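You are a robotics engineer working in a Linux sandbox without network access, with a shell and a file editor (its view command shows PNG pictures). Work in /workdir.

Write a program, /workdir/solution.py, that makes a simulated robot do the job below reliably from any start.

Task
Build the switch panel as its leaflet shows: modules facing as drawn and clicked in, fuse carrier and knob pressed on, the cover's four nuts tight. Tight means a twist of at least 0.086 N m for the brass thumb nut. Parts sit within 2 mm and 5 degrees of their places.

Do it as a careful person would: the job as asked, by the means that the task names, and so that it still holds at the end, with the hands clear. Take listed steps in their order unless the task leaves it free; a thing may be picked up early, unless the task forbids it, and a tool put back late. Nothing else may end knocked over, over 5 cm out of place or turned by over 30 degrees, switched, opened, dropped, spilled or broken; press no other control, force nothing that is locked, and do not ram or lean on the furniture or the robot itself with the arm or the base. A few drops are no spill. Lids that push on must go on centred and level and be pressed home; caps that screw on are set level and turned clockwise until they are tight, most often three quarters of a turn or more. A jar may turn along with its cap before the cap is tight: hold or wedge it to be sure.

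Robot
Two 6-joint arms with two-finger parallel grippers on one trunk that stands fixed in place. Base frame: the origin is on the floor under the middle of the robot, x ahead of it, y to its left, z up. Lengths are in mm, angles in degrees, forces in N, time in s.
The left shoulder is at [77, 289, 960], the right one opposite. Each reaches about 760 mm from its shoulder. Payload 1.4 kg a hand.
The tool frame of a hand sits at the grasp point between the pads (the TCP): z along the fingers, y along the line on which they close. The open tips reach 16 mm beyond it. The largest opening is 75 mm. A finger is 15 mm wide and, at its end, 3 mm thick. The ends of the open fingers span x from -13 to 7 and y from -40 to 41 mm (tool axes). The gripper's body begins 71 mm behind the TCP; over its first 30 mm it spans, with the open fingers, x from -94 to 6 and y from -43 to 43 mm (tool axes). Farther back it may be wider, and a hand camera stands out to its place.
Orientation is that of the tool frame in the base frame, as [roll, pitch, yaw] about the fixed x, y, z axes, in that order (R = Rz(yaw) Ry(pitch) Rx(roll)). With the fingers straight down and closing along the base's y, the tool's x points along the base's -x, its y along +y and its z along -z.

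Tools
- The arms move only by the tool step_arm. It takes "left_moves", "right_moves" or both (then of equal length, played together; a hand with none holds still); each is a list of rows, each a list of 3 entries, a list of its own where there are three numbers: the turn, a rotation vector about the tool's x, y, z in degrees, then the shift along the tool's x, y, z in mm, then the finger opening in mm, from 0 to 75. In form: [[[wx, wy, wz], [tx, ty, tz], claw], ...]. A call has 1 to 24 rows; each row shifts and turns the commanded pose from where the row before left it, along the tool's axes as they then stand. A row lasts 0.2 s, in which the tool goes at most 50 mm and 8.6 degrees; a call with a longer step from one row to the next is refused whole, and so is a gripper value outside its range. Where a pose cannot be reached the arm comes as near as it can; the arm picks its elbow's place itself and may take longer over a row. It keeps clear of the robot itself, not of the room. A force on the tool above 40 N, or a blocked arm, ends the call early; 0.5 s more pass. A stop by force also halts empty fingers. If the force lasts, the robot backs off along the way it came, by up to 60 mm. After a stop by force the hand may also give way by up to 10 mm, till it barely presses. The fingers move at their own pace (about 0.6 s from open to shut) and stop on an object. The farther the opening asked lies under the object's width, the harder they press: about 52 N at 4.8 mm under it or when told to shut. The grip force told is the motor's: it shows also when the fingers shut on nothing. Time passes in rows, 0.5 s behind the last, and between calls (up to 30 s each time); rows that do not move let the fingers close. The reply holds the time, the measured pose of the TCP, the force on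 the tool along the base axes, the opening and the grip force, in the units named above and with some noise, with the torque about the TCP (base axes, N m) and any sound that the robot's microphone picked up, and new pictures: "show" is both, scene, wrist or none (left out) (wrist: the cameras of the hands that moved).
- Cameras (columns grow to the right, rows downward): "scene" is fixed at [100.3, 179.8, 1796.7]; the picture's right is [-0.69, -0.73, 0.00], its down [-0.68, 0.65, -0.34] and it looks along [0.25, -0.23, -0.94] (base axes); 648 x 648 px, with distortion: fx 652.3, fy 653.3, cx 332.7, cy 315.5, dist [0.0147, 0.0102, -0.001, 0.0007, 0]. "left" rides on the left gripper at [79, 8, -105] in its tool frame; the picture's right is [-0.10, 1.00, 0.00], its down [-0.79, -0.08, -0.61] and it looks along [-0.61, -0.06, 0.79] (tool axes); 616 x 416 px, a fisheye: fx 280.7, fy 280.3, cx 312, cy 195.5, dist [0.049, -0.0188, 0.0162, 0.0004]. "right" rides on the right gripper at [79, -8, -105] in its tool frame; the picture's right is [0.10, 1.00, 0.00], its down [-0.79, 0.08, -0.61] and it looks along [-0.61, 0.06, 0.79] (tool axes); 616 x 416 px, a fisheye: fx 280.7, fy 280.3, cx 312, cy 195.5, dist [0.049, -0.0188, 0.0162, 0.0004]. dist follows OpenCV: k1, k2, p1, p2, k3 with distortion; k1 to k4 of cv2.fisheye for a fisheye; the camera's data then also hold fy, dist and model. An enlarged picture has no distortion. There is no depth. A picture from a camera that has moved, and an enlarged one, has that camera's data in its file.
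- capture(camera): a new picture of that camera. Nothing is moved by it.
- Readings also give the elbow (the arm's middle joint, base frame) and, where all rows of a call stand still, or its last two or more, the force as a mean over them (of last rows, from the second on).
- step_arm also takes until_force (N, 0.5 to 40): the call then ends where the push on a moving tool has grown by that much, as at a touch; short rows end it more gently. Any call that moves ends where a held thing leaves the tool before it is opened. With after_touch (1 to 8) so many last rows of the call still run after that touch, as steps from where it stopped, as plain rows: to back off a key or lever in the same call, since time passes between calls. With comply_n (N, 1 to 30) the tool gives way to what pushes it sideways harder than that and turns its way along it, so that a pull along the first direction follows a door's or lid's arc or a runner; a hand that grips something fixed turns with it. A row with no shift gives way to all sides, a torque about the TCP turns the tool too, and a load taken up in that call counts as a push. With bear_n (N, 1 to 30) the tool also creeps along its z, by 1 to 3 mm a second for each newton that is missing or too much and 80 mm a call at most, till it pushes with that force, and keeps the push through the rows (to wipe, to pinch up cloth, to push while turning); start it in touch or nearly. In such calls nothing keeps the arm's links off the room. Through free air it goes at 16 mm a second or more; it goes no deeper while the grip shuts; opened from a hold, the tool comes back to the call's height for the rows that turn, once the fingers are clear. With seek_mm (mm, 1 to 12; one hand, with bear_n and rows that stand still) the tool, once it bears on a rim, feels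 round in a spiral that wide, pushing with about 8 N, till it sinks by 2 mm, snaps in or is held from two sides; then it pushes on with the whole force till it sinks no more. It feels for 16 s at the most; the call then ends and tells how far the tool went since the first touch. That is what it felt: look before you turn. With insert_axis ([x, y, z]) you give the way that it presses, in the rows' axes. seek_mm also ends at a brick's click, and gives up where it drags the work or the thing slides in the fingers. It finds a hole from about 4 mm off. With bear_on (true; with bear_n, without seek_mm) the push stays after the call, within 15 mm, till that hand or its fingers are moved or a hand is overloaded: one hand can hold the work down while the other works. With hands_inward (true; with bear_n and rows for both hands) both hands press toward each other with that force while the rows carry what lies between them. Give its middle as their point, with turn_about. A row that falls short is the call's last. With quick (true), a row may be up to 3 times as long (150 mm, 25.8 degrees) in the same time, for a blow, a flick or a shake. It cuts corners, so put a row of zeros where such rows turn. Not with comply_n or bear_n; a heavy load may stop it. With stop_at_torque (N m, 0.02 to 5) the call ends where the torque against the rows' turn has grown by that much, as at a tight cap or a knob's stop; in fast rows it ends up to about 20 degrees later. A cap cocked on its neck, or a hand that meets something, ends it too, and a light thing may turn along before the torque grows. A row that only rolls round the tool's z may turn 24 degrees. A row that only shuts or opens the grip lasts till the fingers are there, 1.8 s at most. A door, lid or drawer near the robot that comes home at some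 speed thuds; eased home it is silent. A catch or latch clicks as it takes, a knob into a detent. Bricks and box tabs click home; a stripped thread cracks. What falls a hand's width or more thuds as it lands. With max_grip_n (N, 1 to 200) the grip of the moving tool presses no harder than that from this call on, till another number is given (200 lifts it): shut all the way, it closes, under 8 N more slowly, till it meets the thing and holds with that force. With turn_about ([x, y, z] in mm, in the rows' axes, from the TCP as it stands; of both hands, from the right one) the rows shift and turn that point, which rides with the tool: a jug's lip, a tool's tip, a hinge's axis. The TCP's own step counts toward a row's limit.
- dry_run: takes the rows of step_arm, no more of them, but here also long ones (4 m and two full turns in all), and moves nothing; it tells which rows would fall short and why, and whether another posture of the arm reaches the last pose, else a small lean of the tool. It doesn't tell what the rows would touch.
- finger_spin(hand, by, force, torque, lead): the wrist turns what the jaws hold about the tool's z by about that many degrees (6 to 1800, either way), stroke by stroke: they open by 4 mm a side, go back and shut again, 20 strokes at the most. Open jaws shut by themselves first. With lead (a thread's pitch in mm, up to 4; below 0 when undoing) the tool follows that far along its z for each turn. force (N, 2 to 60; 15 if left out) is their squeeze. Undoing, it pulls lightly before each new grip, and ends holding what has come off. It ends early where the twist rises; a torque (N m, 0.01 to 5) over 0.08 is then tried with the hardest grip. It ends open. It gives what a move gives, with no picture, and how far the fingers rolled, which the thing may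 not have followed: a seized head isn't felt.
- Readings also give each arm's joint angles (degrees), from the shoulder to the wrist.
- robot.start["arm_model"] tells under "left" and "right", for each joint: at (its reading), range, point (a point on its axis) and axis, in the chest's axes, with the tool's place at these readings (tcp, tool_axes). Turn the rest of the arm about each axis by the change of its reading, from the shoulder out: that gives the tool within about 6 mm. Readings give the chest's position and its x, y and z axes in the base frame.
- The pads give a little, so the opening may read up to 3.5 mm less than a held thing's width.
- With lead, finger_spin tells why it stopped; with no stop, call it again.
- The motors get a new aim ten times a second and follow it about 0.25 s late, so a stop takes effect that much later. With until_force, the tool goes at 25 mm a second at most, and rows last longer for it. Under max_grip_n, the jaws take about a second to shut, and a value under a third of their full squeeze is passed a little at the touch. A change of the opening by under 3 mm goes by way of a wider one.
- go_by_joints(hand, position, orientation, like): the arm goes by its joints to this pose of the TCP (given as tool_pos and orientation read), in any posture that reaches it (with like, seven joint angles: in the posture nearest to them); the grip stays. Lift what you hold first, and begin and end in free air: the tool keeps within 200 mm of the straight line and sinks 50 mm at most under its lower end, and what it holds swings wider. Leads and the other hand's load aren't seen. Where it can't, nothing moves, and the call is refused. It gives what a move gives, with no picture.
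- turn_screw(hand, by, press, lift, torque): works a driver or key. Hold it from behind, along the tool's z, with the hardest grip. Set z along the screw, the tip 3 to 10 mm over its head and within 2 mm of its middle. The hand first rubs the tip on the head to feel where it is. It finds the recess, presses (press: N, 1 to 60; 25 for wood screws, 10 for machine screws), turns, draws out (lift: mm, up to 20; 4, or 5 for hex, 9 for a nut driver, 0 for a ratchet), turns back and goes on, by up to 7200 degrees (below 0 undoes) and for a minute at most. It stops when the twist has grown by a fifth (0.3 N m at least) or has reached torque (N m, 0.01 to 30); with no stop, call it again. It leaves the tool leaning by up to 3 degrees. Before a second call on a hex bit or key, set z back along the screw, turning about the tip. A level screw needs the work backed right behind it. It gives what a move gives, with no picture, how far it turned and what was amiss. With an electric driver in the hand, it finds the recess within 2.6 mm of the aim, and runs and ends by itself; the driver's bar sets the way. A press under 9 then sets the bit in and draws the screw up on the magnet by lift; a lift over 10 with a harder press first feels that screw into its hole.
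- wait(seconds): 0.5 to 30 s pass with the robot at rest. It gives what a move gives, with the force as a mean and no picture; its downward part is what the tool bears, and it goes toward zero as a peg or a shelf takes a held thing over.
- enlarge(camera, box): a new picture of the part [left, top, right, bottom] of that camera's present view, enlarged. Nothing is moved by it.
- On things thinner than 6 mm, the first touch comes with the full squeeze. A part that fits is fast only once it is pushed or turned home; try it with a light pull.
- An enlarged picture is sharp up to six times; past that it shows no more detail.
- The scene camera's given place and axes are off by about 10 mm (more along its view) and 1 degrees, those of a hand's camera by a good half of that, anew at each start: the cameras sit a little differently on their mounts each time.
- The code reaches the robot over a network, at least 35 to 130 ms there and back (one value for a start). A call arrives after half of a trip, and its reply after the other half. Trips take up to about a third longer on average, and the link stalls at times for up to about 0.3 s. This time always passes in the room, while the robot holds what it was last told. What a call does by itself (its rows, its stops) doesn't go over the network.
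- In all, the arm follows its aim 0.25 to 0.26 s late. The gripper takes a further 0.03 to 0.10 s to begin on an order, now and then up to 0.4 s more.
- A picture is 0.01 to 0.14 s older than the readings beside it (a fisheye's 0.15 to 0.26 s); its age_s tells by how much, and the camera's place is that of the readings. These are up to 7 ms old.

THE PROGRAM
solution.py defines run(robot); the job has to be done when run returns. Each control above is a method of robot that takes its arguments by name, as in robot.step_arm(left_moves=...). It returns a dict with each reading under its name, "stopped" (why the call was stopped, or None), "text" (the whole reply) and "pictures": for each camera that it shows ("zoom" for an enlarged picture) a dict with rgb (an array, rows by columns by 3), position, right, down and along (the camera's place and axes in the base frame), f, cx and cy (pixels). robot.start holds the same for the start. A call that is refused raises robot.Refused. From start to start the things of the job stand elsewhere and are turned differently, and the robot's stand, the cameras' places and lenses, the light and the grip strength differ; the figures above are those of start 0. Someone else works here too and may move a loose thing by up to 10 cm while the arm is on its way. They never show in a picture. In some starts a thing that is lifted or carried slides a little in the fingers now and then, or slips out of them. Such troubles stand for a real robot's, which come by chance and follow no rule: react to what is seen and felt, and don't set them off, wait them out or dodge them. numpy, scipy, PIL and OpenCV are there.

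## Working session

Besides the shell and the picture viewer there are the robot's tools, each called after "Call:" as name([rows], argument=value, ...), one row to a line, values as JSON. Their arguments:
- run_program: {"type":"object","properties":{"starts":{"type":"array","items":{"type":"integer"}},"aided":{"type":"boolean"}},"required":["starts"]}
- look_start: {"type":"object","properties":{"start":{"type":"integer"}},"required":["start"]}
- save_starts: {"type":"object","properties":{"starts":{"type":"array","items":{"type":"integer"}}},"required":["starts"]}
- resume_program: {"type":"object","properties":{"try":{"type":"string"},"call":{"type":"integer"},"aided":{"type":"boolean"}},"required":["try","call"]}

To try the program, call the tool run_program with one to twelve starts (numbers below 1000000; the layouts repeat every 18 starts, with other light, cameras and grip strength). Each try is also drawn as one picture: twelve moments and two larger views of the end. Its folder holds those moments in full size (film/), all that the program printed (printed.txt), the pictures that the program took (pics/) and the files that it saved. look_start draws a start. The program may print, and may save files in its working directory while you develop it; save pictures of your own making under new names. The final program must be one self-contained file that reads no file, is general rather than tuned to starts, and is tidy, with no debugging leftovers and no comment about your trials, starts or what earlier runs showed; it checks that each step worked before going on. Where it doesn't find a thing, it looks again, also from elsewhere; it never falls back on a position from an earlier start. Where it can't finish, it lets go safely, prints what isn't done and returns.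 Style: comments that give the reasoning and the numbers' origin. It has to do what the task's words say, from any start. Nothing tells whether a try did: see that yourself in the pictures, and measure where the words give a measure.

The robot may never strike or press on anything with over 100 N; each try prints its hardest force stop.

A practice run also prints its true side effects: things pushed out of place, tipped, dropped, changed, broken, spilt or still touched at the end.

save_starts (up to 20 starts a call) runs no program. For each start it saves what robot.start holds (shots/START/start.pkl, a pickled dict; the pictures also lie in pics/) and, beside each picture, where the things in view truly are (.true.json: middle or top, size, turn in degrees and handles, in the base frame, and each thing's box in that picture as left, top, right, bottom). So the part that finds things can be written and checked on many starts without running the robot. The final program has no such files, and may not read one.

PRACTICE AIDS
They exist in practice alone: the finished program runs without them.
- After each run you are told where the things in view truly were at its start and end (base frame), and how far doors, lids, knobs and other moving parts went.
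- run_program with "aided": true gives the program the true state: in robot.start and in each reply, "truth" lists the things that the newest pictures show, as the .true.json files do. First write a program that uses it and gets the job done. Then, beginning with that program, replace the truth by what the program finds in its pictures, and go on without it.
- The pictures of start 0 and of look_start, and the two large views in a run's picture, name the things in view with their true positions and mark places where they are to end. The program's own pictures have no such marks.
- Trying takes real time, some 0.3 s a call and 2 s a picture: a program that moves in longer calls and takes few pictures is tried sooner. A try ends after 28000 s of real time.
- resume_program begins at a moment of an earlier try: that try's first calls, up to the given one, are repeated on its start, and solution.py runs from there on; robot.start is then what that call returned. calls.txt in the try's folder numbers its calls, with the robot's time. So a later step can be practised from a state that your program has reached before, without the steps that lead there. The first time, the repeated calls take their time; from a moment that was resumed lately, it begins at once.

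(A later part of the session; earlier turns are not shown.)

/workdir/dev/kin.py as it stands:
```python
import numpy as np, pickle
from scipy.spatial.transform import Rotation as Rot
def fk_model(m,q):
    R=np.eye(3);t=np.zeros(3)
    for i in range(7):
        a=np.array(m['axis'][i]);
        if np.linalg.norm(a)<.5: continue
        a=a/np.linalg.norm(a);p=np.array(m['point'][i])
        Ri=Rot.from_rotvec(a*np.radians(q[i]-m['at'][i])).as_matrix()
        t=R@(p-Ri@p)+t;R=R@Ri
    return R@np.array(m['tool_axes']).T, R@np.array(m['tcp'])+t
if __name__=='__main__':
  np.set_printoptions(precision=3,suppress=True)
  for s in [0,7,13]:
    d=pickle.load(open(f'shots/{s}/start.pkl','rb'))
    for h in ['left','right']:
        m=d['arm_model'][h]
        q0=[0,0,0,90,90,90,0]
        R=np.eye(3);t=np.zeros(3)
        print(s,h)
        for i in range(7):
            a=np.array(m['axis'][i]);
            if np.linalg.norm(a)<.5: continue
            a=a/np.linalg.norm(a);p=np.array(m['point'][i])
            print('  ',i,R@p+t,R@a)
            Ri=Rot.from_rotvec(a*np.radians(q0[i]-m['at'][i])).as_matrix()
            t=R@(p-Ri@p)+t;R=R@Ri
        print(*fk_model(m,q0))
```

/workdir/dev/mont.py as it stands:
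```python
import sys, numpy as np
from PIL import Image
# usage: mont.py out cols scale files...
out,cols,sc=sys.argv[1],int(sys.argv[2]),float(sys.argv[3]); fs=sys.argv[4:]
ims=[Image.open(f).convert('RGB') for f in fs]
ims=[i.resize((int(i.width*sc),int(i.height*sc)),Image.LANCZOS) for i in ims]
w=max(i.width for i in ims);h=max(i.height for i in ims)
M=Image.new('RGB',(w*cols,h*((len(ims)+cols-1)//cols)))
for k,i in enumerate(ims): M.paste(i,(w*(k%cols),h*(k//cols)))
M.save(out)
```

```bash
cd /workdir; cat > dev/lib.py <<'E'
import numpy as np, pickle, time, os
from scipy.spatial.transform import Rotation as Rot
np.set_printoptions(precision=2,suppress=True,linewidth=160)
def rot(axis,deg):
    a=np.array({'x':[1,0,0],'y':[0,1,0],'z':[0,0,1]}[axis] if isinstance(axis,str) else axis,float)
    return Rot.from_rotvec(a/np.linalg.norm(a)*np.radians(deg)).as_matrix()
def rv(R): return np.degrees(Rot.from_matrix(R).as_rotvec())
def from_rv(w): return Rot.from_rotvec(np.radians(w)).as_matrix()
def pose(R=np.eye(3),p=(0,0,0)):
    T=np.eye(4);T[:3,:3]=R;T[:3,3]=p;return T
def inv(T): return pose(T[:3,:3].T,-T[:3,:3].T@T[:3,3])
DOWN=np.diag([-1.,1,-1])
LO=np.array([-148,-88,2,-88,2,-118.]);HI=np.array([173,118,175,88,178,118.])
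def fk(side,q):
    s=1 if side=='right' else -1
    T=pose(rot('z',s*q[0]),[60,-300*s,960])@pose(rot('y',q[1]),[20,0,0])@pose(rot('y',q[2]-90),[0,0,264])@pose(rot('y',q[3]-90),[245,0,60])
    return T@pose(rot('x',-s*(q[4]-90)),[0,0,-74])@pose(rot('z',-s*q[5]))@pose(DOWN,[-44,0,-166.3])
def ik(side,T):
    s=1 if side=='right' else -1
    R=T[:3,:3]@DOWN
    W=T[:3,3]+R@[44,0,166.3]-[60,-300*s,960]
    az=np.degrees(np.arctan2(W[1],W[0]))
    M=rot('z',-az)@R
    p,r,y=Rot.from_matrix(M).as_euler('YXZ',degrees=True)
    a=np.hypot(W[0],W[1])-20+74*np.sin(np.radians(p));b=W[2]+74*np.cos(np.radians(p))
    L1,L2=264,np.hypot(245,60);d=np.hypot(a,b)
    c=(d*d-L1*L1-L2*L2)/(2*L1*L2)
    if abs(c)>1: return None
    e=np.degrees(np.arccos(c))
    q2=np.degrees(np.arctan2(a,b)-np.arctan2(L2*np.sin(np.radians(e)),L1+L2*np.cos(np.radians(e))))
    q4=e+np.degrees(np.arctan2(60,245))
    return np.array([s*az,q2,q4,p-q2-(q4-90)+90,90-s*r,-s*y])
def reach(side,T,m=3,elb=25):
    q=ik(side,T)
    return q is not None and (q>LO+m).all() and (q<HI-m).all() and q[2]>elb
def read(r,side):
    return pose(Rot.from_euler('xyz',r[side+'_orientation'],degrees=True).as_matrix(),r[side+'_tool_pos'])
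def joints(r,side): return np.delete(np.array(r[side+'_joint angles'],float),2)
def down(p,yaw=0,lean=0):
    return pose(rot('z',yaw)@rot('y',-lean)@DOWN,p)
LOG=[]
class Arm:
    def __init__(s,robot,side):
        s.robot=robot;s.side=side;s.r=robot.start;s.cmd=read(s.r,side);s.claw=min(75,s.r[side+'_grip_width'])
    @property
    def T(s): return read(s.r,s.side)
    def rows(s,goal,claw,mm=40,deg=8,n=None):
        A=s.cmd;D=inv(A)@goal;w=rv(D[:3,:3])
        n=n or max(1,int(np.ceil(max(np.linalg.norm(D[:3,3])/mm,np.linalg.norm(w)/deg))))
        out=[];P=np.eye(4)
        for k in range(1,n+1):
            Q=pose(from_rv(w*k/n),D[:3,3]*k/n);d=inv(P)@Q;P=Q
            out.append([rv(d[:3,:3]).tolist(),d[:3,3].tolist(),float(claw)])
        return out
    def go(s,goal,claw=None,mm=40,deg=8,n=None,still=0,tag='',**kw):
        if claw is not None: s.claw=claw
        rows=s.rows(goal,s.claw,mm,deg,n)+[[[0,0,0],[0,0,0],float(s.claw)]]*still
        for k in range(0,len(rows),24):
            s.r=s.robot.step_arm(**{s.side+'_moves':rows[k:k+24]},**kw)
            if s.r['stopped']: break
        s.cmd=goal.copy()
        s.show(tag)
        return s.r
    def show(s,tag=''):
        T=s.T;r=s.r
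        print(f"{tag} t={r['time']} {s.side} p={T[:3,3]} err={T[:3,3]-s.cmd[:3,3]} rot={rv(T[:3,:3]@s.cmd[:3,:3].T)} q={joints(r,s.side)} F={r[s.side+'_wrist_force']} w={r[s.side+'_grip_width']} g={r[s.side+'_grasp_force']} {r['stopped']}")
def snap(robot,cam,box=None,tag=''):
    r=robot.capture(camera=cam) if box is None else robot.enlarge(camera=cam,box=[int(b) for b in box])
    LOG.append(dict(tag=tag,cam=cam,box=box,r=r));return r
def save(name='log.pkl'): pickle.dump(LOG,open(name,'wb'))
E
cat > dev/t.py <<'E'
from lib import *
for s in [0,7]:
    d=pickle.load(open(f'../shots/{s}/start.pkl','rb'))
    for h in ['left','right']:
        print(joints(d,h),ik(h,read(d,h)),(inv(fk(h,joints(d,h)))@read(d,h))[:3,3])
rng=np.random.default_rng(0)
for h in ['left','right']:
    q=np.array([20,30,70,40,60,50.]);print(ik(h,fk(h,q)))
from kin import fk_model
print(fk_model(d['arm_model']['right'],np.insert(q,2,0)),fk('right',q))
print(fk_model(d['arm_model']['left'],np.insert(q,2,0)),fk('left',q))
E
cd dev; python3 t.py; cd ..
cat > solution.py <<'E'
import sys,os,time
print(os.getcwd(),os.listdir('.'),os.path.exists('/workdir/dev/lib.py'),os.cpu_count())
sys.path.insert(0,'/workdir/dev')
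from lib import *
def run(robot):
    R=Arm(robot,'right');L=Arm(robot,'left')
    print(robot.start.get('truth'))
    t=time.time()
    L.go(down([300,350,960]),tag='L')
    print(L.r['text'], list(L.r.keys()))
    for k in range(3): L.go(L.cmd,tag='still')
    for k in range(3): L.go(L.cmd@pose(p=[1,0,0]),tag='x+1')
    for k in range(3): L.go(L.cmd@pose(p=[0,1,0]),tag='y+1')
    print('real',time.time()-t)
    # base at 379,17
    for i,(p,yaw,lean) in enumerate([([380,-100,900],90,0),([380,0,880],90,0),([380,-30,850],90,-25),([380,20,900],0,0),([330,20,920],0,-20),([380,20,850],45,0)]):
        G=down(p,yaw,lean);print(ik('right',G))
        R.go(G,still=1)
        t=time.time()
        snap(robot,'right',tag=f'base{i}')
        snap(robot,'right',[108,0,516,408],tag=f'base{i}')
        snap(robot,'right',[208,40,416,248],tag=f'base{i}')
        print('pics',time.time()-t)
    for i,(p,yaw,lean) in enumerate([([330,-200,860],0,0),([330,-300,860],0,0),([450,-300,860],0,0),([396,-181,800],0,0)]):
        R.go(down(p,yaw,lean),still=1)
        snap(robot,'right',tag=f'mod{i}')
        snap(robot,'right',[158,0,466,308],tag=f'mod{i}')
    for i,(p,yaw,lean) in enumerate([([400,364,900],0,0),([430,364,860],-60,0),([330,364,800],0,25)]):
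        L.go(down(p,yaw,lean),still=1)
        snap(robot,'left',tag=f'cov{i}')
        snap(robot,'left',[108,0,516,408],tag=f'cov{i}')
    save()
E
```

```text
[34.3 21.  81.6 77.4 90.  33.6] [34.31 21.01 81.56 77.34 90.06 33.61] [-0.39 -0.13 -0.02]
[-39.4   5.2 101.7  73.8  90.3 -38.9] [-39.4    5.27 101.7   73.84  90.27 -38.89] [0.05 0.17 0.28]
[-24.1   6.4  92.7  81.2  90.5 -23.4] [-24.08   6.33  92.74  81.17  90.43 -23.48] [-0.02 -0.21 -0.08]
[10.4  5.7 93.2 81.3 89.7 10. ] [10.33  5.76 93.1  81.29 89.67  9.93] [-0.51 -0.21 -0.14]
[20. 30. 70. 40. 60. 50.]
[20. 30. 70. 40. 60. 50.]
(array([[-0.92,  0.17,  0.35],
       [ 0.37,  0.65,  0.66],
       [-0.12,  0.74, -0.66]]), array([501.98, -19.59,  72.89])) [[  -0.92    0.17    0.35  502.08]
 [   0.37    0.65    0.66  -19.55]
 [  -0.12    0.74   -0.66 1032.89]
 [   0.      0.      0.      1.  ]]
(array([[-0.92, -0.17,  0.35],
       [-0.37,  0.65, -0.66],
       [-0.12, -0.74, -0.66]]), array([502.03,  19.61,  72.88])) [[  -0.92   -0.17    0.35  502.08]
 [  -0.37    0.65   -0.66   19.55]
 [  -0.12   -0.74   -0.66 1032.89]
 [   0.      0.      0.      1.  ]]
```

Call:
run_program(starts=[13], aided=true)

```text
start 13: the program ran to its end; ended at 32 s after 55 calls; force stops 4, the hardest at 103 N; side effects: sb box is still touched; picture: runs/004_start13/film.png
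truly, at the start (base frame, mm): yellow switch panel base middle [379.0, 17.0, 770.0], turned -89.0 degrees; brown cover plate middle [432.0, 364.0, 754.0], turned -2.0 degrees; grey fuse base middle [603.0, -264.0, 755.0], turned -173.0 degrees; red pilot lamp module middle [339.0, -420.0, 756.0], turned -118.0 degrees; rocker switch middle [570.0, -394.0, 758.0], turned -83.0 degrees; rocker switch middle [500.0, -324.0, 758.0], turned -86.0 degrees; rocker switch middle [485.0, -234.0, 758.0], turned -157.0 degrees; rocker switch middle [458.0, -367.0, 758.0], turned -101.0 degrees; dimmer module middle [333.0, -181.0, 760.0], turned -100.0 degrees; black usb module middle [275.0, -282.0, 755.0], turned -87.0 degrees; three-pin socket module middle [251.0, -210.0, 755.0], turned -3.0 degrees; three-pin socket module middle [295.0, -347.0, 755.0], turned -10.0 degrees; three-pin socket module middle [249.0, -122.0, 755.0], turned -85.0 degrees; blue fuse carrier middle [396.0, -181.0, 751.0], turned -121.0 degrees; black dimmer knob middle [340.0, -253.0, 747.0], turned -159.0 degrees; brass thumb nut middle [247.0, 39.0, 747.0], turned -12.0 degrees
truly, at the end (base frame, mm): yellow switch panel base middle [403.0, 24.0, 770.0], turned -90.0 degrees; brown cover plate middle [432.0, 364.0, 754.0], turned -2.0 degrees; rocker switch middle [485.0, -234.0, 758.0], turned -157.0 degrees; dimmer module middle [333.0, -181.0, 760.0], turned -100.0 degrees; black usb module middle [275.0, -282.0, 755.0], turned -87.0 degrees; three-pin socket module middle [251.0, -210.0, 755.0], turned -3.0 degrees; three-pin socket module middle [295.0, -347.0, 755.0], turned -10.0 degrees; three-pin socket module middle [249.0, -122.0, 755.0], turned -85.0 degrees; blue fuse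 carrier middle [396.0, -181.0, 751.0], turned -121.0 degrees; black dimmer knob middle [340.0, -253.0, 747.0], turned -159.0 degrees; brass thumb nut middle [247.0, 39.0, 747.0], turned -12.0 degrees; brass thumb nut middle [258.0, 78.0, 747.0], turned 69.0 degrees; brass thumb nut middle [396.0, 232.0, 747.0], turned -173.0 degrees; brass thumb nut middle [439.0, 205.0, 747.0], turned 140.0 degrees; cover rest middle [432.0, 364.0, 746.0], turned -92.0 degrees; switch panel leaflet middle [566.0, 30.0, 917.0], turned -90.0 degrees
77  0.56] q=[ 48.9  61.1  44.7  81.3 101.1 -40.1] F=[-3.7, -4.8, -1.7] w=75.0 g=0.0 None
pics 3.4161808490753174
[41.32 54.04 43.97 81.99 90.   41.32]
 t=16.5 right p=[396.8  -5.1 856.3] err=[ 16.8 -25.1 -43.7] rot=[-13.05   5.43  86.35] q=[ 48.7  60.9  44.   81.1 101.3 -37.4] F=[-5.4, -6.3, -0.7] w=75.0 g=0.1 None
pics 3.162489891052246
None
 t=17.4 right p=[395.1  -5.8 855.3] err=[ 65.1 -25.8 -64.7] rot=[  2.01 -10.3   86.72] q=[ 48.8  61.1  43.9  81.4 101.3 -36.6] F=[0.4, 0.1, -0.5] w=75.0 g=0.0 None
pics 2.849639892578125
[45.   58.24 47.5  74.27 90.   -0.  ]
 t=19.9 right p=[384.6 -18.5 811.5] err=[  4.6 -38.5 -38.5] rot=[-8.6   3.65 81.74] q=[ 49.5  48.5  76.5  59.5  97.3 -77.2] F=[0.2, -3.7, 9.8] w=74.5 g=0.0 None
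pics 3.6408588886260986
 t=22.3 right p=[421.9  -2.  814. ] err=[ 91.9 198.  -46. ] rot=[  7.23   5.11 100.26] q=[ 42.   66.3  40.2  78.9  84.4 -58.7] F=[-8.5, -4.6, 4.2] w=70.2 g=0.0 stopped in row 5 (right hand): the force on the tool passed its limit at 82 N (the readings are from after the stop); the commanded pose is now the measured one
 t=23.4 right p=[421.1   3.8 814.5] err=[ 91.1 303.8 -45.5] rot=[ 7.58  3.6  93.02] q=[ 41.9  67.   38.6  78.2  83.5 -51.4] F=[-2.7, -2.0, 2.0] w=71.1 g=0.0 stopped in row 2 (right hand): the force on the tool passed its limit at 95 N (the readings are from after the stop); the commanded pose is now the measured one
 t=24.4 right p=[423.2  17.3 816.6] err=[-26.8 317.3 -43.4] rot=[ 6.51  0.43 78.77] q=[ 42.2  68.4  35.   76.7  84.  -36.6] F=[-8.6, -6.1, 5.4] w=71.4 g=0.1 stopped in row 2 (right hand): the force on the tool passed its limit at 103 N (the readings are from after the stop); the commanded pose is now the measured one
 t=26.2 right p=[346.3 -14.4 800. ] err=[-49.7 166.6   0. ] rot=[  4.54 -10.17  90.85] q=[ 47.6  36.9  97.1  36.7  86.3 -43.2] F=[8.7, 1.3, 14.7] w=75.0 g=0.1 None
 t=27.7 left p=[392.9 365.2 899.8] err=[-7.1  1.2 -0.2] rot=[0.4 0.6 0.1] q=[-9.6 26.8 89.9 63.9 90.5 -9.5] F=[-3.1, -0.6, -0.9] w=74.9 g=0.0 None
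 t=29.5 left p=[414.4 363.9 882.8] err=[-15.6  -0.1  22.8] rot=[ 0.36 -0.64 30.4 ] q=[ -5.9  29.3  89.8  60.3  90.5 -35.5] F=[1.5, 0.2, -1.2] w=74.9 g=0.0 stopped in row 6 (right hand): the force on the tool passed its limit at 40 N (the readings are from after the stop); the commanded pose is now the measured one
 t=32.2 left p=[324.3 309.7 821.4] err=[ -5.7 -54.3  21.4] rot=[ 0.34  1.15 32.39] q=[  1.5   1.  143.1  15.9 103.6  31.3] F=[2.5, 1.0, -0.5] w=74.9 g=0.1 None
```

```bash
cd /workdir; cut -c1-420 runs/004_start13/printed.txt | head -52; ls runs/004_start13
```

```text
/workdir/runs/004_start13 ['.link', 'solution.py', 'printed.txt', 'pics'] True 2
[{'name': 'yellow switch panel base', 'centre': [379.0, 17.0, 770.0], 'size': [284.0, 165.0, 61.0], 'yaw': -89.0, 'tilt': 0, 'foot_top_z': [740.0, 801.0]}, {'name': 'brown cover plate', 'centre': [432.0, 364.0, 754.0], 'size': [278.0, 173.0, 4.0], 'yaw': -2.0, 'tilt': 0, 'foot_top_z': [752.0, 756.0]}, {'name': 'grey fuse base', 'centre': [603.0, -264.0, 755.0], 'size': [22.0, 45.0, 30.0], 'yaw': -173.0, 'tilt': 0, 'f
L t=2.4 left p=[294.  347.  959.9] err=[-6.  -3.  -0.1] rot=[0.59 0.51 2.1 ] q=[ -9.5   2.8 106.4  71.2  90.6  -7.4] F=[-2.8, -0.6, -1.9] w=74.9 g=0.0 None
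time: 2.4
left_tool_pos: [294.0, 347.0, 959.9]
left_orientation: [179.4, -0.5, -177.9]
left_wrist_force: [-2.8, -0.6, -1.9]
left_moment: [-0.05, 0.03, 0.05]
left_grip_width: 74.9
left_grasp_force: 0.0
left_joint angles: [-9.5, 2.8, 0.0, 106.4, 71.2, 90.6, -7.4]
left_elbow: [95.0, 303.2, 1224.0]
right_tool_pos: [328.5, -217.5, 1001.1]
right_orientation: [179.4, -0.1, -179.6]
right_wrist_force: [0.6, -0.4, 0.9]
right_moment: [-0.02, 0.0, 0.03]
right_grip_width: 75.0
right_grasp_force: 0.1
right_joint angles: [14.5, 11.4, 0.0, 87.3, 81.3, 89.4, 14.1]
right_elbow: [128.1, -281.7, 1218.5]
left joints allow a turn about the tool's z of: [110.0, -130.0]
chest position: [-0.0, -0.1, 960.0]
chest axes: [[1.0, 0.0, 0.0], [0.0, 1.0, 0.0], [0.0, 0.0, 1.0]]
head pan, tilt: [0.8, 62.9] ['stopped', 'text', 'time', 'left_tool_pos', 'left_orientation', 'left_wrist_force', 'left_moment', 'left_grip_width', 'left_grasp_force', 'left_joint angles', 'left_elbow', 'right_tool_pos', 'right_orientation', 'right_wrist_force', 'right_moment', 'right_grip_width', 'right_grasp_force', 'right_joint angles', 'right_elbow', "left joints allow a turn about the tool's z of", 'chest positio
still t=3.2 left p=[294.  348.8 959.7] err=[-6.  -1.2 -0.3] rot=[0.5 0.6 0.5] q=[ -9.7   2.9 106.4  71.2  90.5  -9.3] F=[-3.0, 0.0, -1.0] w=74.9 g=0.1 None
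still t=3.9 left p=[294.1 348.8 959.8] err=[-5.9 -1.2 -0.2] rot=[0.5 0.6 0.5] q=[ -9.7   2.9 106.4  71.2  90.5  -9.3] F=[-3.1, -1.4, -1.6] w=74.9 g=0.1 None
still t=4.7 left p=[294.2 348.8 959.8] err=[-5.8 -1.2 -0.2] rot=[0.5 0.6 0.5] q=[ -9.7   2.9 106.3  71.2  90.5  -9.3] F=[-2.4, -0.7, -1.1] w=74.9 g=0.0 None
x+1 t=5.4 left p=[294.2 348.8 959.8] err=[-4.8 -1.2 -0.2] rot=[0.5 0.6 0.5] q=[ -9.7   2.9 106.3  71.2  90.5  -9.3] F=[-2.2, -0.4, -1.1] w=74.9 g=0.0 None
x+1 t=6.2 left p=[294.2 348.9 959.8] err=[-3.8 -1.1 -0.2] rot=[0.5 0.6 0.4] q=[ -9.8   2.9 106.4  71.2  90.5  -9.3] F=[-1.2, -1.0, -0.2] w=74.9 g=0.1 None
x+1 t=6.9 left p=[294.2 349.1 959.8] err=[-2.8 -0.9 -0.2] rot=[0.5 0.5 0.4] q=[ -9.8   2.9 106.4  71.2  90.5  -9.4] F=[-1.5, 0.2, -0.3] w=74.9 g=0.1 None
y+1 t=7.7 left p=[294.1 349.4 959.5] err=[-2.9 -1.6 -0.5] rot=[0.5 0.5 0.2] q=[ -9.8   2.9 106.4  71.2  90.5  -9.6] F=[-0.6, 0.6, 0.0] w=74.9 g=0.0 None
y+1 t=8.4 left p=[293.9 350.8 959.7] err=[-3.1 -1.2 -0.3] rot=[0.4 0.5 0.2] q=[-10.1   2.9 106.3  71.2  90.5  -9.8] F=[-1.4, -0.9, -1.1] w=74.9 g=0.1 None
y+1 t=9.2 left p=[293.7 352.1 960. ] err=[-3.3 -0.9  0. ] rot=[0.4 0.5 0.3] q=[-10.3   2.9 106.4  71.2  90.5 -10.1] F=[-0.4, -0.5, -0.2] w=74.9 g=0.0 None
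real 5.50262713432312
[ 37.33  30.64  83.82  65.54  90.   -52.67]
 t=12.5 right p=[ 376.2 -102.6  902.2] err=[-3.8 -2.6  2.2] rot=[ 0.41  0.6  -1.2 ] q=[ 37.   29.8  84.5  65.9  89.4 -51.8] F=[-3.0, -3.0, -0.5] w=75.0 g=0.1 None
pics 4.464441776275635
[ 47.07  48.59  58.43  72.98  90.   -42.93]
 t=14.1 right p=[380.1  -0.9 884.3] err=[ 0.1 -0.9  4.3] rot=[ 0.9  -0.19  0.9 ] q=[ 46.9  47.2  59.8  72.2  89.5 -44. ] F=[-2.9, -3.4, -0.4] w=75.0 g=0.1 None
pics 4.631056070327759
[ 49.91  70.99  31.45  97.2  105.79 -37.34]
 t=15.6 right p=[395.   -6.9 853.1] err=[15.  23.1  3.1] rot=[12.37 -3.77  0.56] q=[ 48.9  61.1  44.7  81.3 101.1 -40.1] F=[-3.7, -4.8, -1.7] w=75.0 g=0.0 None
pics 3.4161808490753174
[41.32 54.04 43.97 81.99 90.   41.32]
 t=16.5 right p=[396.8  -5.1 856.3] err=[ 16.8 -25.1 -43.7] rot=[-13.05   5.43  86.35] q=[ 48.7  60.9  44.   81.1 101.3 -37.4] F=[-5.4, -6.3, -0.7] w=75.0 g=0.1 None
pics 3.162489891052246
None
 t=17.4 right p=[395.1  -5.8 855.3] err=[ 65.1 -25.8 -64.7] rot=[  2.01 -10.3   86.72] q=[ 48.8  61.1  43.9  81.4 101.3 -36.6] F=[0.4, 0.1, -0.5] w=75.0 g=0.0 None
pics 2.849639892578125
[45.   58.24 47.5  74.27 90.   -0.  ]
 t=19.9 right p=[384.6 -18.5 811.5] err=[  4.6 -38.5 -38.5] rot=[-8.6   3.65 81.74] q=[ 49.5  48.5  76.5  59.5  97.3 -77.2] F=[0.2, -3.7, 9.8] w=74.5 g=0.0 None
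pics 3.6408588886260986
calls.txt
film
film.png
log.pkl
pics
printed.txt
solution.py
```

```bash
cd /workdir; P=runs/004_start13/pics; ls $P | head -80 | tr '\n' ' '; python3 - <<'E'
import pickle
L=pickle.load(open('runs/004_start13/log.pkl','rb'))
from PIL import Image
for i,l in enumerate(L):
    p=list(l['r']['pictures'].values())[0]
    Image.fromarray(p['rgb']).save(f'dev/v/l{i}.png')
print(L[1]['r'].keys(), L[1]['r']['truth'][:2], L[0]['r'].keys())
E
python3 dev/mont.py dev/v/a.png 3 1 dev/v/l0.png dev/v/l1.png dev/v/l2.png dev/v/l3.png dev/v/l4.png dev/v/l5.png
```

```text
000_left.json 000_left.png 000_right.json 000_right.png 000_scene.json 000_scene.png 014_right.json 014_right.png 015_zoom.json 015_zoom.png 016_zoom.json 016_zoom.png 018_right.json 018_right.png 019_zoom.json 019_zoom.png 020_zoom.json 020_zoom.png 022_right.json 022_right.png 023_zoom.json 023_zoom.png 024_zoom.json 024_zoom.png 026_right.json 026_right.png 027_zoom.json 027_zoom.png 028_zoom.json 028_zoom.png 030_right.json 030_right.png 031_zoom.json 031_zoom.png 032_zoom.json 032_zoom.png 035_right.json 035_right.png 036_zoom.json 036_zoom.png 037_zoom.json 037_zoom.png 039_right.json 039_right.png 040_zoom.json 040_zoom.png 043_right.json 043_right.png 044_zoom.json 044_zoom.png 046_right.json 046_right.png 047_zoom.json 047_zoom.png 049_right.json 049_right.png 050_zoom.json 050_zoom.png 052_left.json 052_left.png 053_zoom.json 053_zoom.png 056_left.json 056_left.png 057_zoom.json 057_zoom.png 059_left.json 059_left.png 060_zoom.json 060_zoom.png dict_keys(['stopped', 'text', '1.01 times; it has an f, cx and cy of its own', 'truth', 'pictures']) [{'name': 'yellow switch panel base', 'centre': [379.0, 17.0, 770.0], 'size': [284.0, 165.0, 61.0], 'yaw': -89.0, 'tilt': 0, 'foot_top_z': [740.0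, 801.0]}, {'name': 'brown cover plate', 'centre': [432.0, 364.0, 754.0], 'size': [278.0, 173.0, 4.0], 'yaw': -2.0, 'tilt': 0, 'foot_top_z': [752.0, 756.0]}] dict_keys(['stopped', 'text', 'taken', 'truth', 'pictures'])
```

View /workdir/dev/v/a.png

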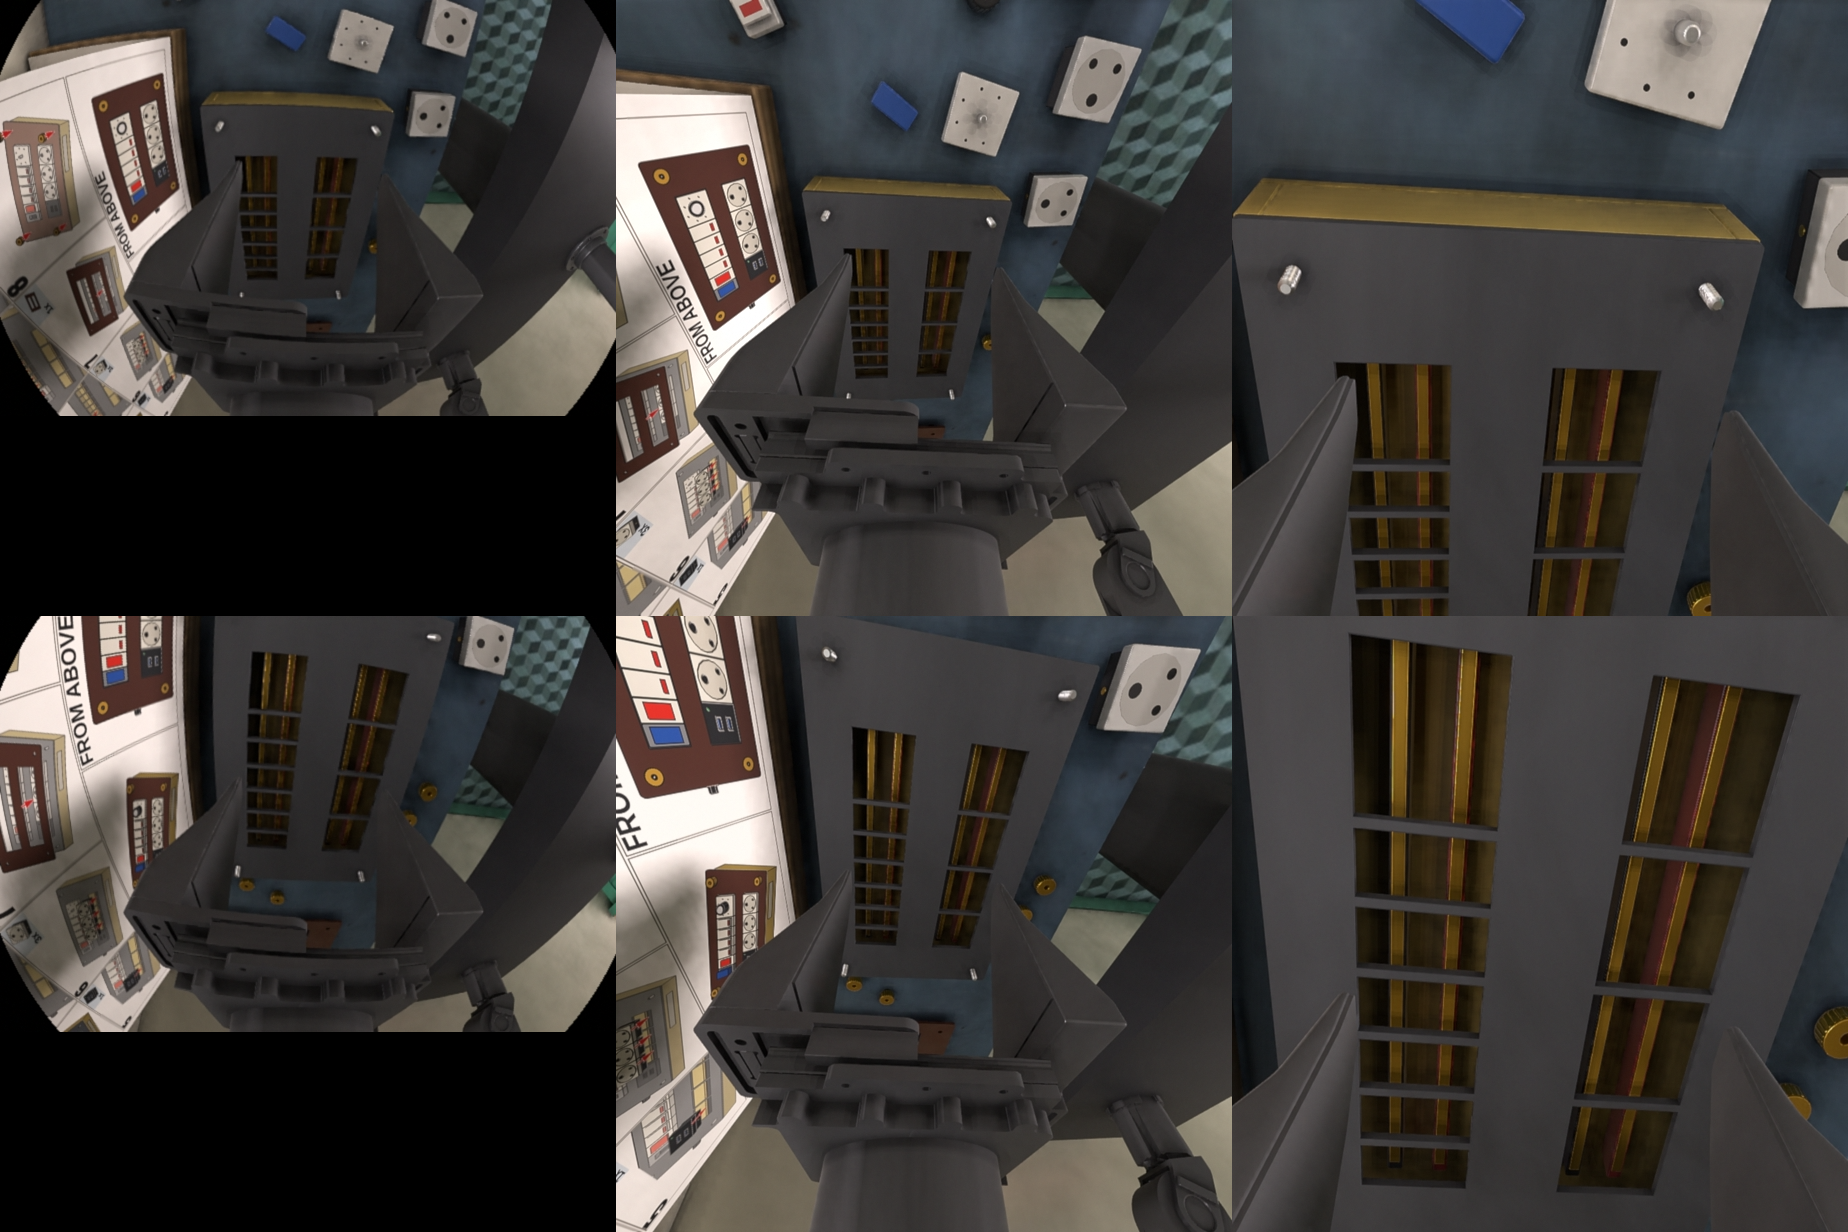

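```bash
cd /workdir; python3 dev/mont.py dev/v/a.png 3 1 dev/v/l27.png dev/v/l29.png dev/v/l31.png; cat runs/004_start13/calls.txt | sed -n 20,30p
```

```text
20 15.6 s capture
21 15.7 s enlarge
22 15.7 s enlarge
23 16.5 s step_arm
24 16.5 s capture
25 16.6 s enlarge
26 16.7 s enlarge
27 17.4 s step_arm
28 17.5 s capture
29 17.5 s enlarge
30 17.6 s enlarge
```

View /workdir/dev/v/a.png

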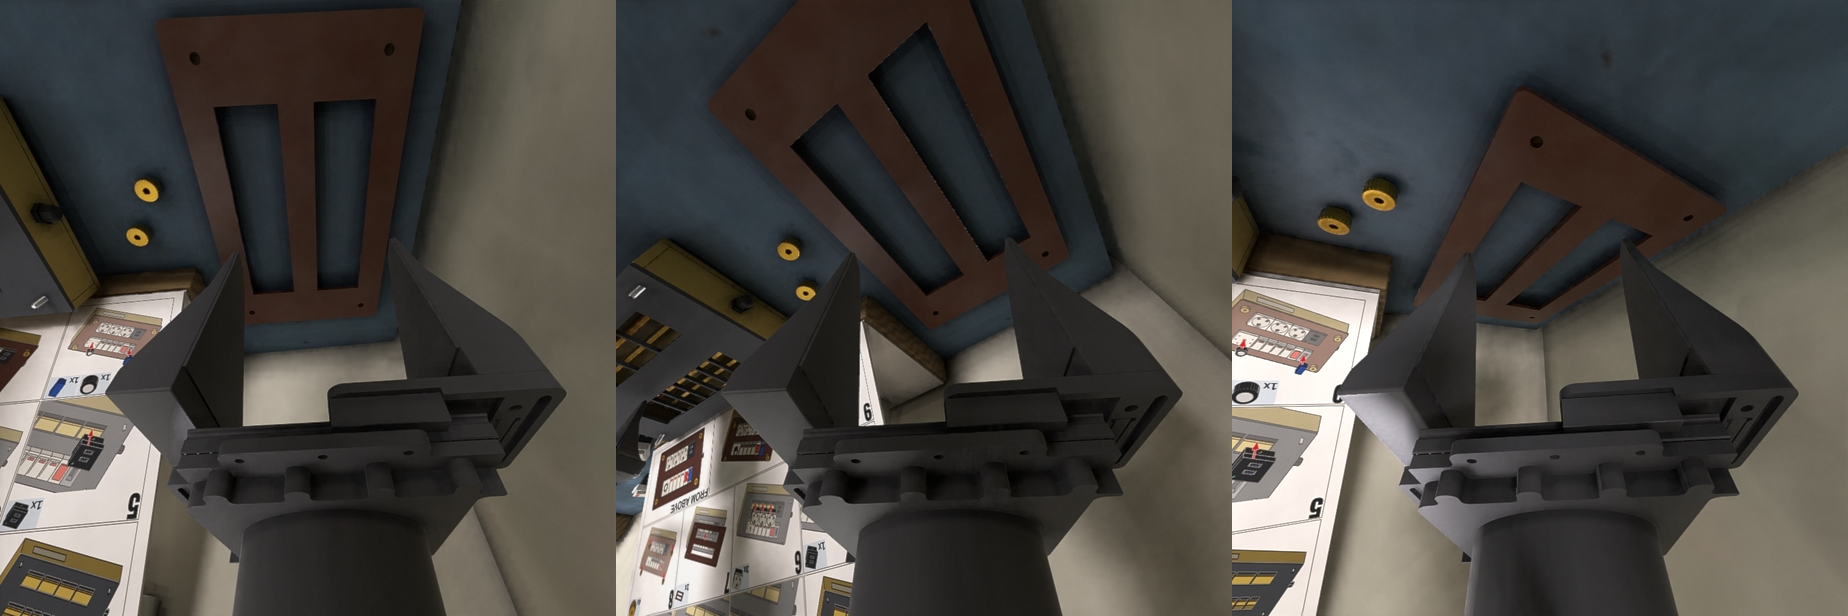

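```bash
cd /workdir; cat >> dev/lib.py <<'E'
def jgo(a,goal,claw=None,still=1,tag='',show='none'):
    """joint-space path"""
    if claw is not None: a.claw=claw
    q0=ik(a.side,a.cmd);q1=ik(a.side,goal)
    if not reach(a.side,goal,2,22): print('UNREACH',tag,q1); return False
    n=1
    while True:
        Ts=[fk(a.side,q0+(q1-q0)*k/n) for k in range(n+1)]
        ds=[inv(Ts[k])@Ts[k+1] for k in range(n)]
        if all(np.linalg.norm(d[:3,3])<40 and np.linalg.norm(rv(d[:3,:3]))<8 for d in ds): break
        n+=1
    rows=[[rv(d[:3,:3]).tolist(),d[:3,3].tolist(),float(a.claw)] for d in ds]+[[[0,0,0],[0,0,0],float(a.claw)]]*still
    for k in range(0,len(rows),24):
        a.r=a.robot.step_arm(**{a.side+'_moves':rows[k:k+24]})
        if a.r['stopped']: raise RuntimeError(a.r['stopped'])
    a.cmd=goal.copy();a.show(tag);return True
def asnap(a,box=None,tag=''):
    r=snap(a.robot,a.side,box,tag);LOG[-1].update(T=a.T,cmd=a.cmd.copy(),w=a.r[a.side+'_grip_width'],q=joints(a.r,a.side));return r
def pic_of(r): return list(r['pictures'].values())[0]
def proj(p,X):
    R=np.array([p['right'],p['down'],p['along']]);c=(np.atleast_2d(X)-p['position'])@R.T
    if p.get('model')=='fisheye':
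        r=np.hypot(c[:,0],c[:,1])+1e-9;th=np.arctan2(r,c[:,2]);k=p['dist']
        td=th*(1+k[0]*th**2+k[1]*th**4+k[2]*th**6+k[3]*th**8)
        return np.c_[p['f']*td*c[:,0]/r+p['cx'],p['fy']*td*c[:,1]/r+p['cy']]
    return np.c_[p['f']*c[:,0]/c[:,2]+p['cx'],p['f']*c[:,1]/c[:,2]+p['cy']]
E
cat > solution.py <<'E'
import sys,os,time
sys.path.insert(0,'/workdir/dev')
from lib import *
def run(robot):
    p=robot.start['pictures']['scene']
    seen=set()
    for t in robot.start['truth']:
        if t['name'] in seen: continue
        seen.add(t['name'])
        u=proj(p,t['centre'])[0]
        if 50<u[0]<600 and 50<u[1]<600:
            snap(robot,'scene',[u[0]-54,u[1]-54,u[0]+54,u[1]+54],tag=t['name'])
    save()
E
```

```text
(no output)
```

Call:
run_program(starts=[16], aided=true)

```text
start 16: the program ran to its end; ended at 1 s after 11 calls; force stops 0; side effects: none; picture: runs/005_start16/film.png
truly, at the start (base frame, mm): yellow switch panel base middle [433.0, 7.0, 770.0], turned -92.0 degrees; brown cover plate middle [480.0, 323.0, 754.0], turned 0.0 degrees; grey fuse base middle [313.0, -422.0, 755.0], turned -74.0 degrees; red pilot lamp module middle [307.0, -347.0, 756.0], turned -62.0 degrees; rocker switch middle [481.0, -358.0, 758.0], turned 179.0 degrees; rocker switch middle [382.0, -294.0, 758.0], turned 102.0 degrees; rocker switch middle [464.0, -426.0, 758.0], turned 73.0 degrees; rocker switch middle [537.0, -295.0, 758.0], turned 121.0 degrees; dimmer module middle [402.0, -188.0, 760.0], turned -107.0 degrees; black usb module middle [303.0, -140.0, 755.0], turned 175.0 degrees; three-pin socket module middle [330.0, -229.0, 755.0], turned 11.0 degrees; three-pin socket module middle [543.0, -412.0, 755.0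], turned 4.0 degrees; three-pin socket module middle [450.0, -290.0, 755.0], turned -97.0 degrees; blue fuse carrier middle [594.0, -333.0, 751.0], turned -104.0 degrees; black dimmer knob middle [524.0, -213.0, 747.0], turned -59.0 degrees; brass thumb nut middle [296.0, -72.0, 747.0], turned 121.0 degrees
truly, at the end (base frame, mm): yellow switch panel base middle [433.0, 7.0, 770.0], turned -92.0 degrees; brown cover plate middle [480.0, 323.0, 754.0], turned 0.0 degrees; grey fuse base middle [313.0, -422.0, 755.0], turned -74.0 degrees; red pilot lamp module middle [307.0, -347.0, 756.0], turned -62.0 degrees; rocker switch middle [481.0, -358.0, 758.0], turned 179.0 degrees; rocker switch middle [382.0, -294.0, 758.0], turned 102.0 degrees; rocker switch middle [464.0, -426.0, 758.0], turned 73.0 degrees; rocker switch middle [537.0, -295.0, 758.0], turned 121.0 degrees; dimmer module middle [402.0, -188.0, 760.0], turned -107.0 degrees; black usb module middle [303.0, -140.0, 755.0], turned 175.0 degrees; three-pin socket module middle [330.0, -229.0, 755.0], turned 11.0 degrees; three-pin socket module middle [543.0, -412.0, 755.0], turned 4.0 degrees; three-pin socket module middle [450.0, -290.0, 755.0], turned -97.0 degrees; blue fuse carrier middle [594.0, -333.0, 751.0], turned -104.0 degrees; black dimmer knob middle [524.0, -213.0, 747.0], turned -59.0 degrees; brass thumb nut middle [296.0, -72.0, 747.0], turned 121.0 degrees
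```

```bash
cd /workdir; cat > dev/dump.py <<'E'
import pickle,sys,glob
from PIL import Image
L=pickle.load(open(glob.glob(f'/workdir/runs/{sys.argv[1]}*/log.pkl')[0],'rb'))
for i,l in enumerate(L):
    p=list(l['r']['pictures'].values())[0]
    Image.fromarray(p['rgb']).save(f'/workdir/dev/v/l{i}.png');print(i,l['tag'],end='; ')
E
python3 dev/dump.py 005; cd dev/v; python3 ../mont.py a.png 4 0.75 l{0,1,2,3,5,6,8,9,10,7,4}.png
```

```text
0 yellow switch panel base; 1 brown cover plate; 2 grey fuse base; 3 red pilot lamp module; 4 rocker switch; 5 dimmer module; 6 black usb module; 7 three-pin socket module; 8 blue fuse carrier; 9 black dimmer knob; 10 brass thumb nut; 
```

View /workdir/dev/v/a.png

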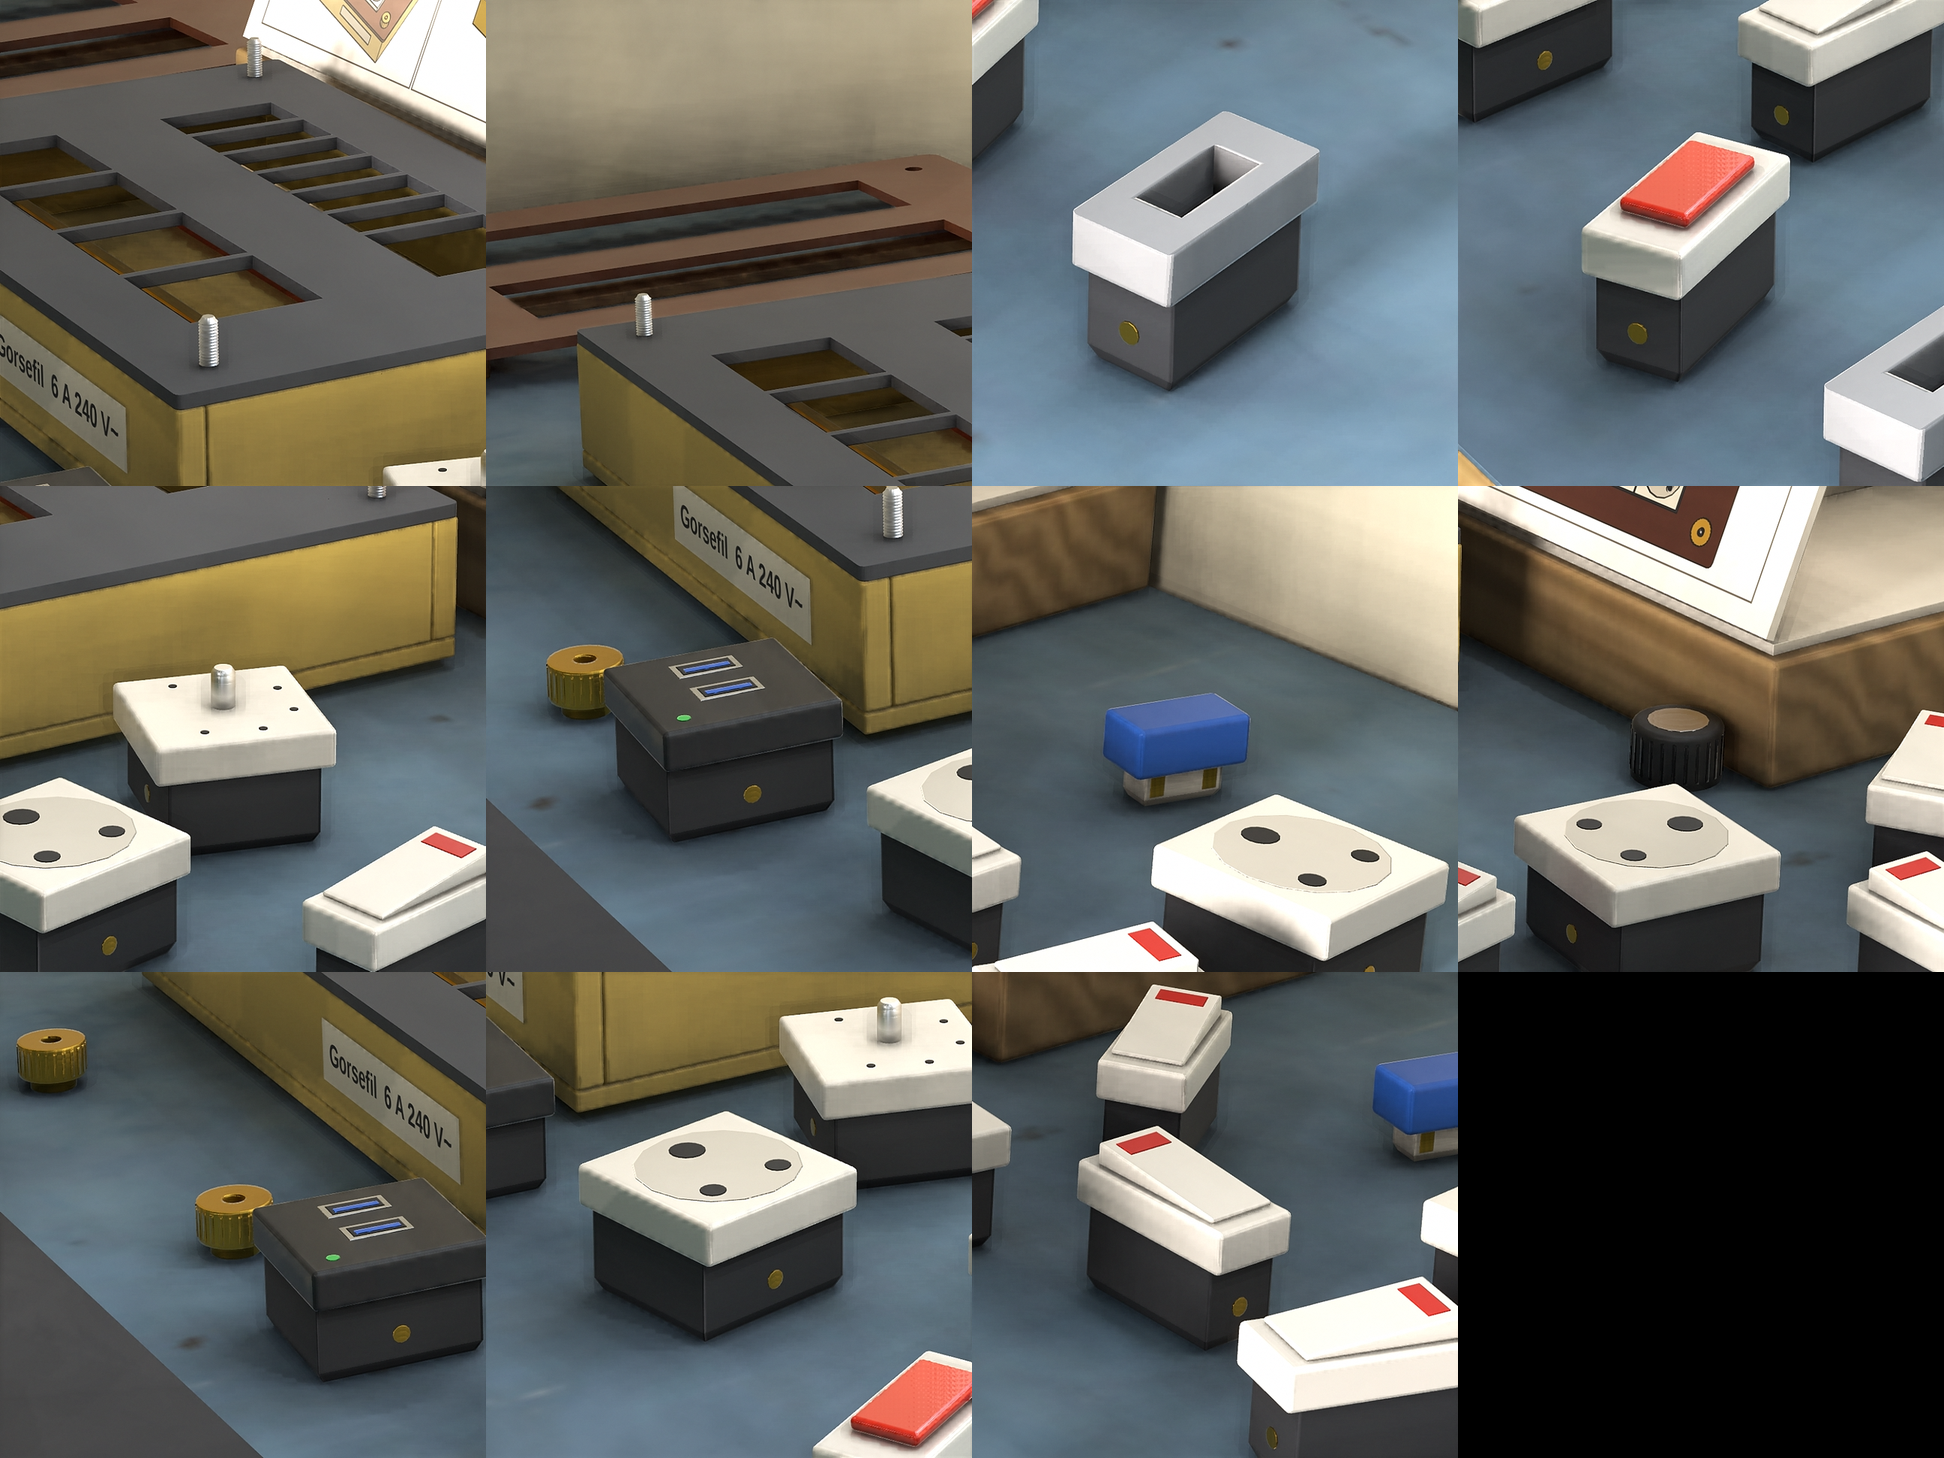

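```bash
cd /workdir; cat > solution.py <<'E'
import sys,os,time
sys.path.insert(0,'/workdir/dev')
from lib import *
def campic(a):
    p=dict(a.robot.start['pictures'][a.side]);T0=read(a.robot.start,a.side)
    C=a.T@inv(T0)@pose(np.array([p['right'],p['down'],p['along']]).T,p['position'])
    p.update(right=C[:3,0],down=C[:3,1],along=C[:3,2],position=C[:3,3]);return p
def zoom(a,X,size,tag):
    u=proj(campic(a),X)[0];h=size/2
    u=np.clip(u,[h,h],[616-h,416-h])
    asnap(a,[u[0]-h,u[1]-h,u[0]+h,u[1]+h],tag)
def run(robot):
    R=Arm(robot,'right');L=Arm(robot,'left')
    tr={}
    for t in robot.start['truth']: tr.setdefault(t['name'],t)
    jgo(L,down([280,300,960]))
    for i,(p,yaw,lean) in enumerate([([433,-60,900],90,0),([433,-10,860],90,10),([400,-20,900],40,5),([420,-10,900],0,10),([433,-60,840],90,0),([450,30,850],70,20),([400,-60,930],120,0)]):
        if jgo(R,down(p,yaw,lean),tag=f'base{i}'):
            zoom(R,[433,7,787],260,f'base{i}')
    jgo(R,down([400,-200,900],0,0))
    for n in ['dimmer module','black usb module','three-pin socket module','grey fuse base','red pilot lamp module','rocker switch','blue fuse carrier','black dimmer knob','brass thumb nut']:
        c=np.array(tr[n]['centre']);c[2]=770
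        az=np.degrees(np.arctan2(c[1]+300,c[0]-60))
        for k,(yaw,off) in enumerate([(0,25),(70,0)]):
            p=c+rot('z',az+yaw)@[off,0,50]
            for lean in [0,10,20,30]:
                G=pose(rot('z',az)@rot('y',-lean)@rot('z',yaw)@DOWN,p)
                if reach('right',G): break
            if jgo(R,G,tag=n): zoom(R,c,150,n)
    jgo(R,down([350,-300,950]))
    for i,(p,yaw,lean) in enumerate([([433,80,900],-90,0),([433,30,860],-90,10),([400,30,900],-40,5)]):
        if jgo(L,down(p,yaw,lean),tag=f'base{i}'):
            zoom(L,[433,7,787],260,f'Lbase{i}')
    for i,(p,yaw,lean) in enumerate([([480,300,900],-20,0),([480,320,860],0,0),([400,320,840],0,15),([480,280,880],40,0)]):
        if jgo(L,down(p,yaw,lean),tag=f'cov{i}'):
            zoom(L,[480,323,756],340,f'cov{i}')
    jgo(L,down([350,280,900]))
    for a in (L,R):
        for w in (75,45,20,0):
            a.go(a.cmd,claw=w,still=4)
            asnap(a,[200,100,424,324],f'fing{a.side}{w}')
    save()
E
```

```text
(no output)
```

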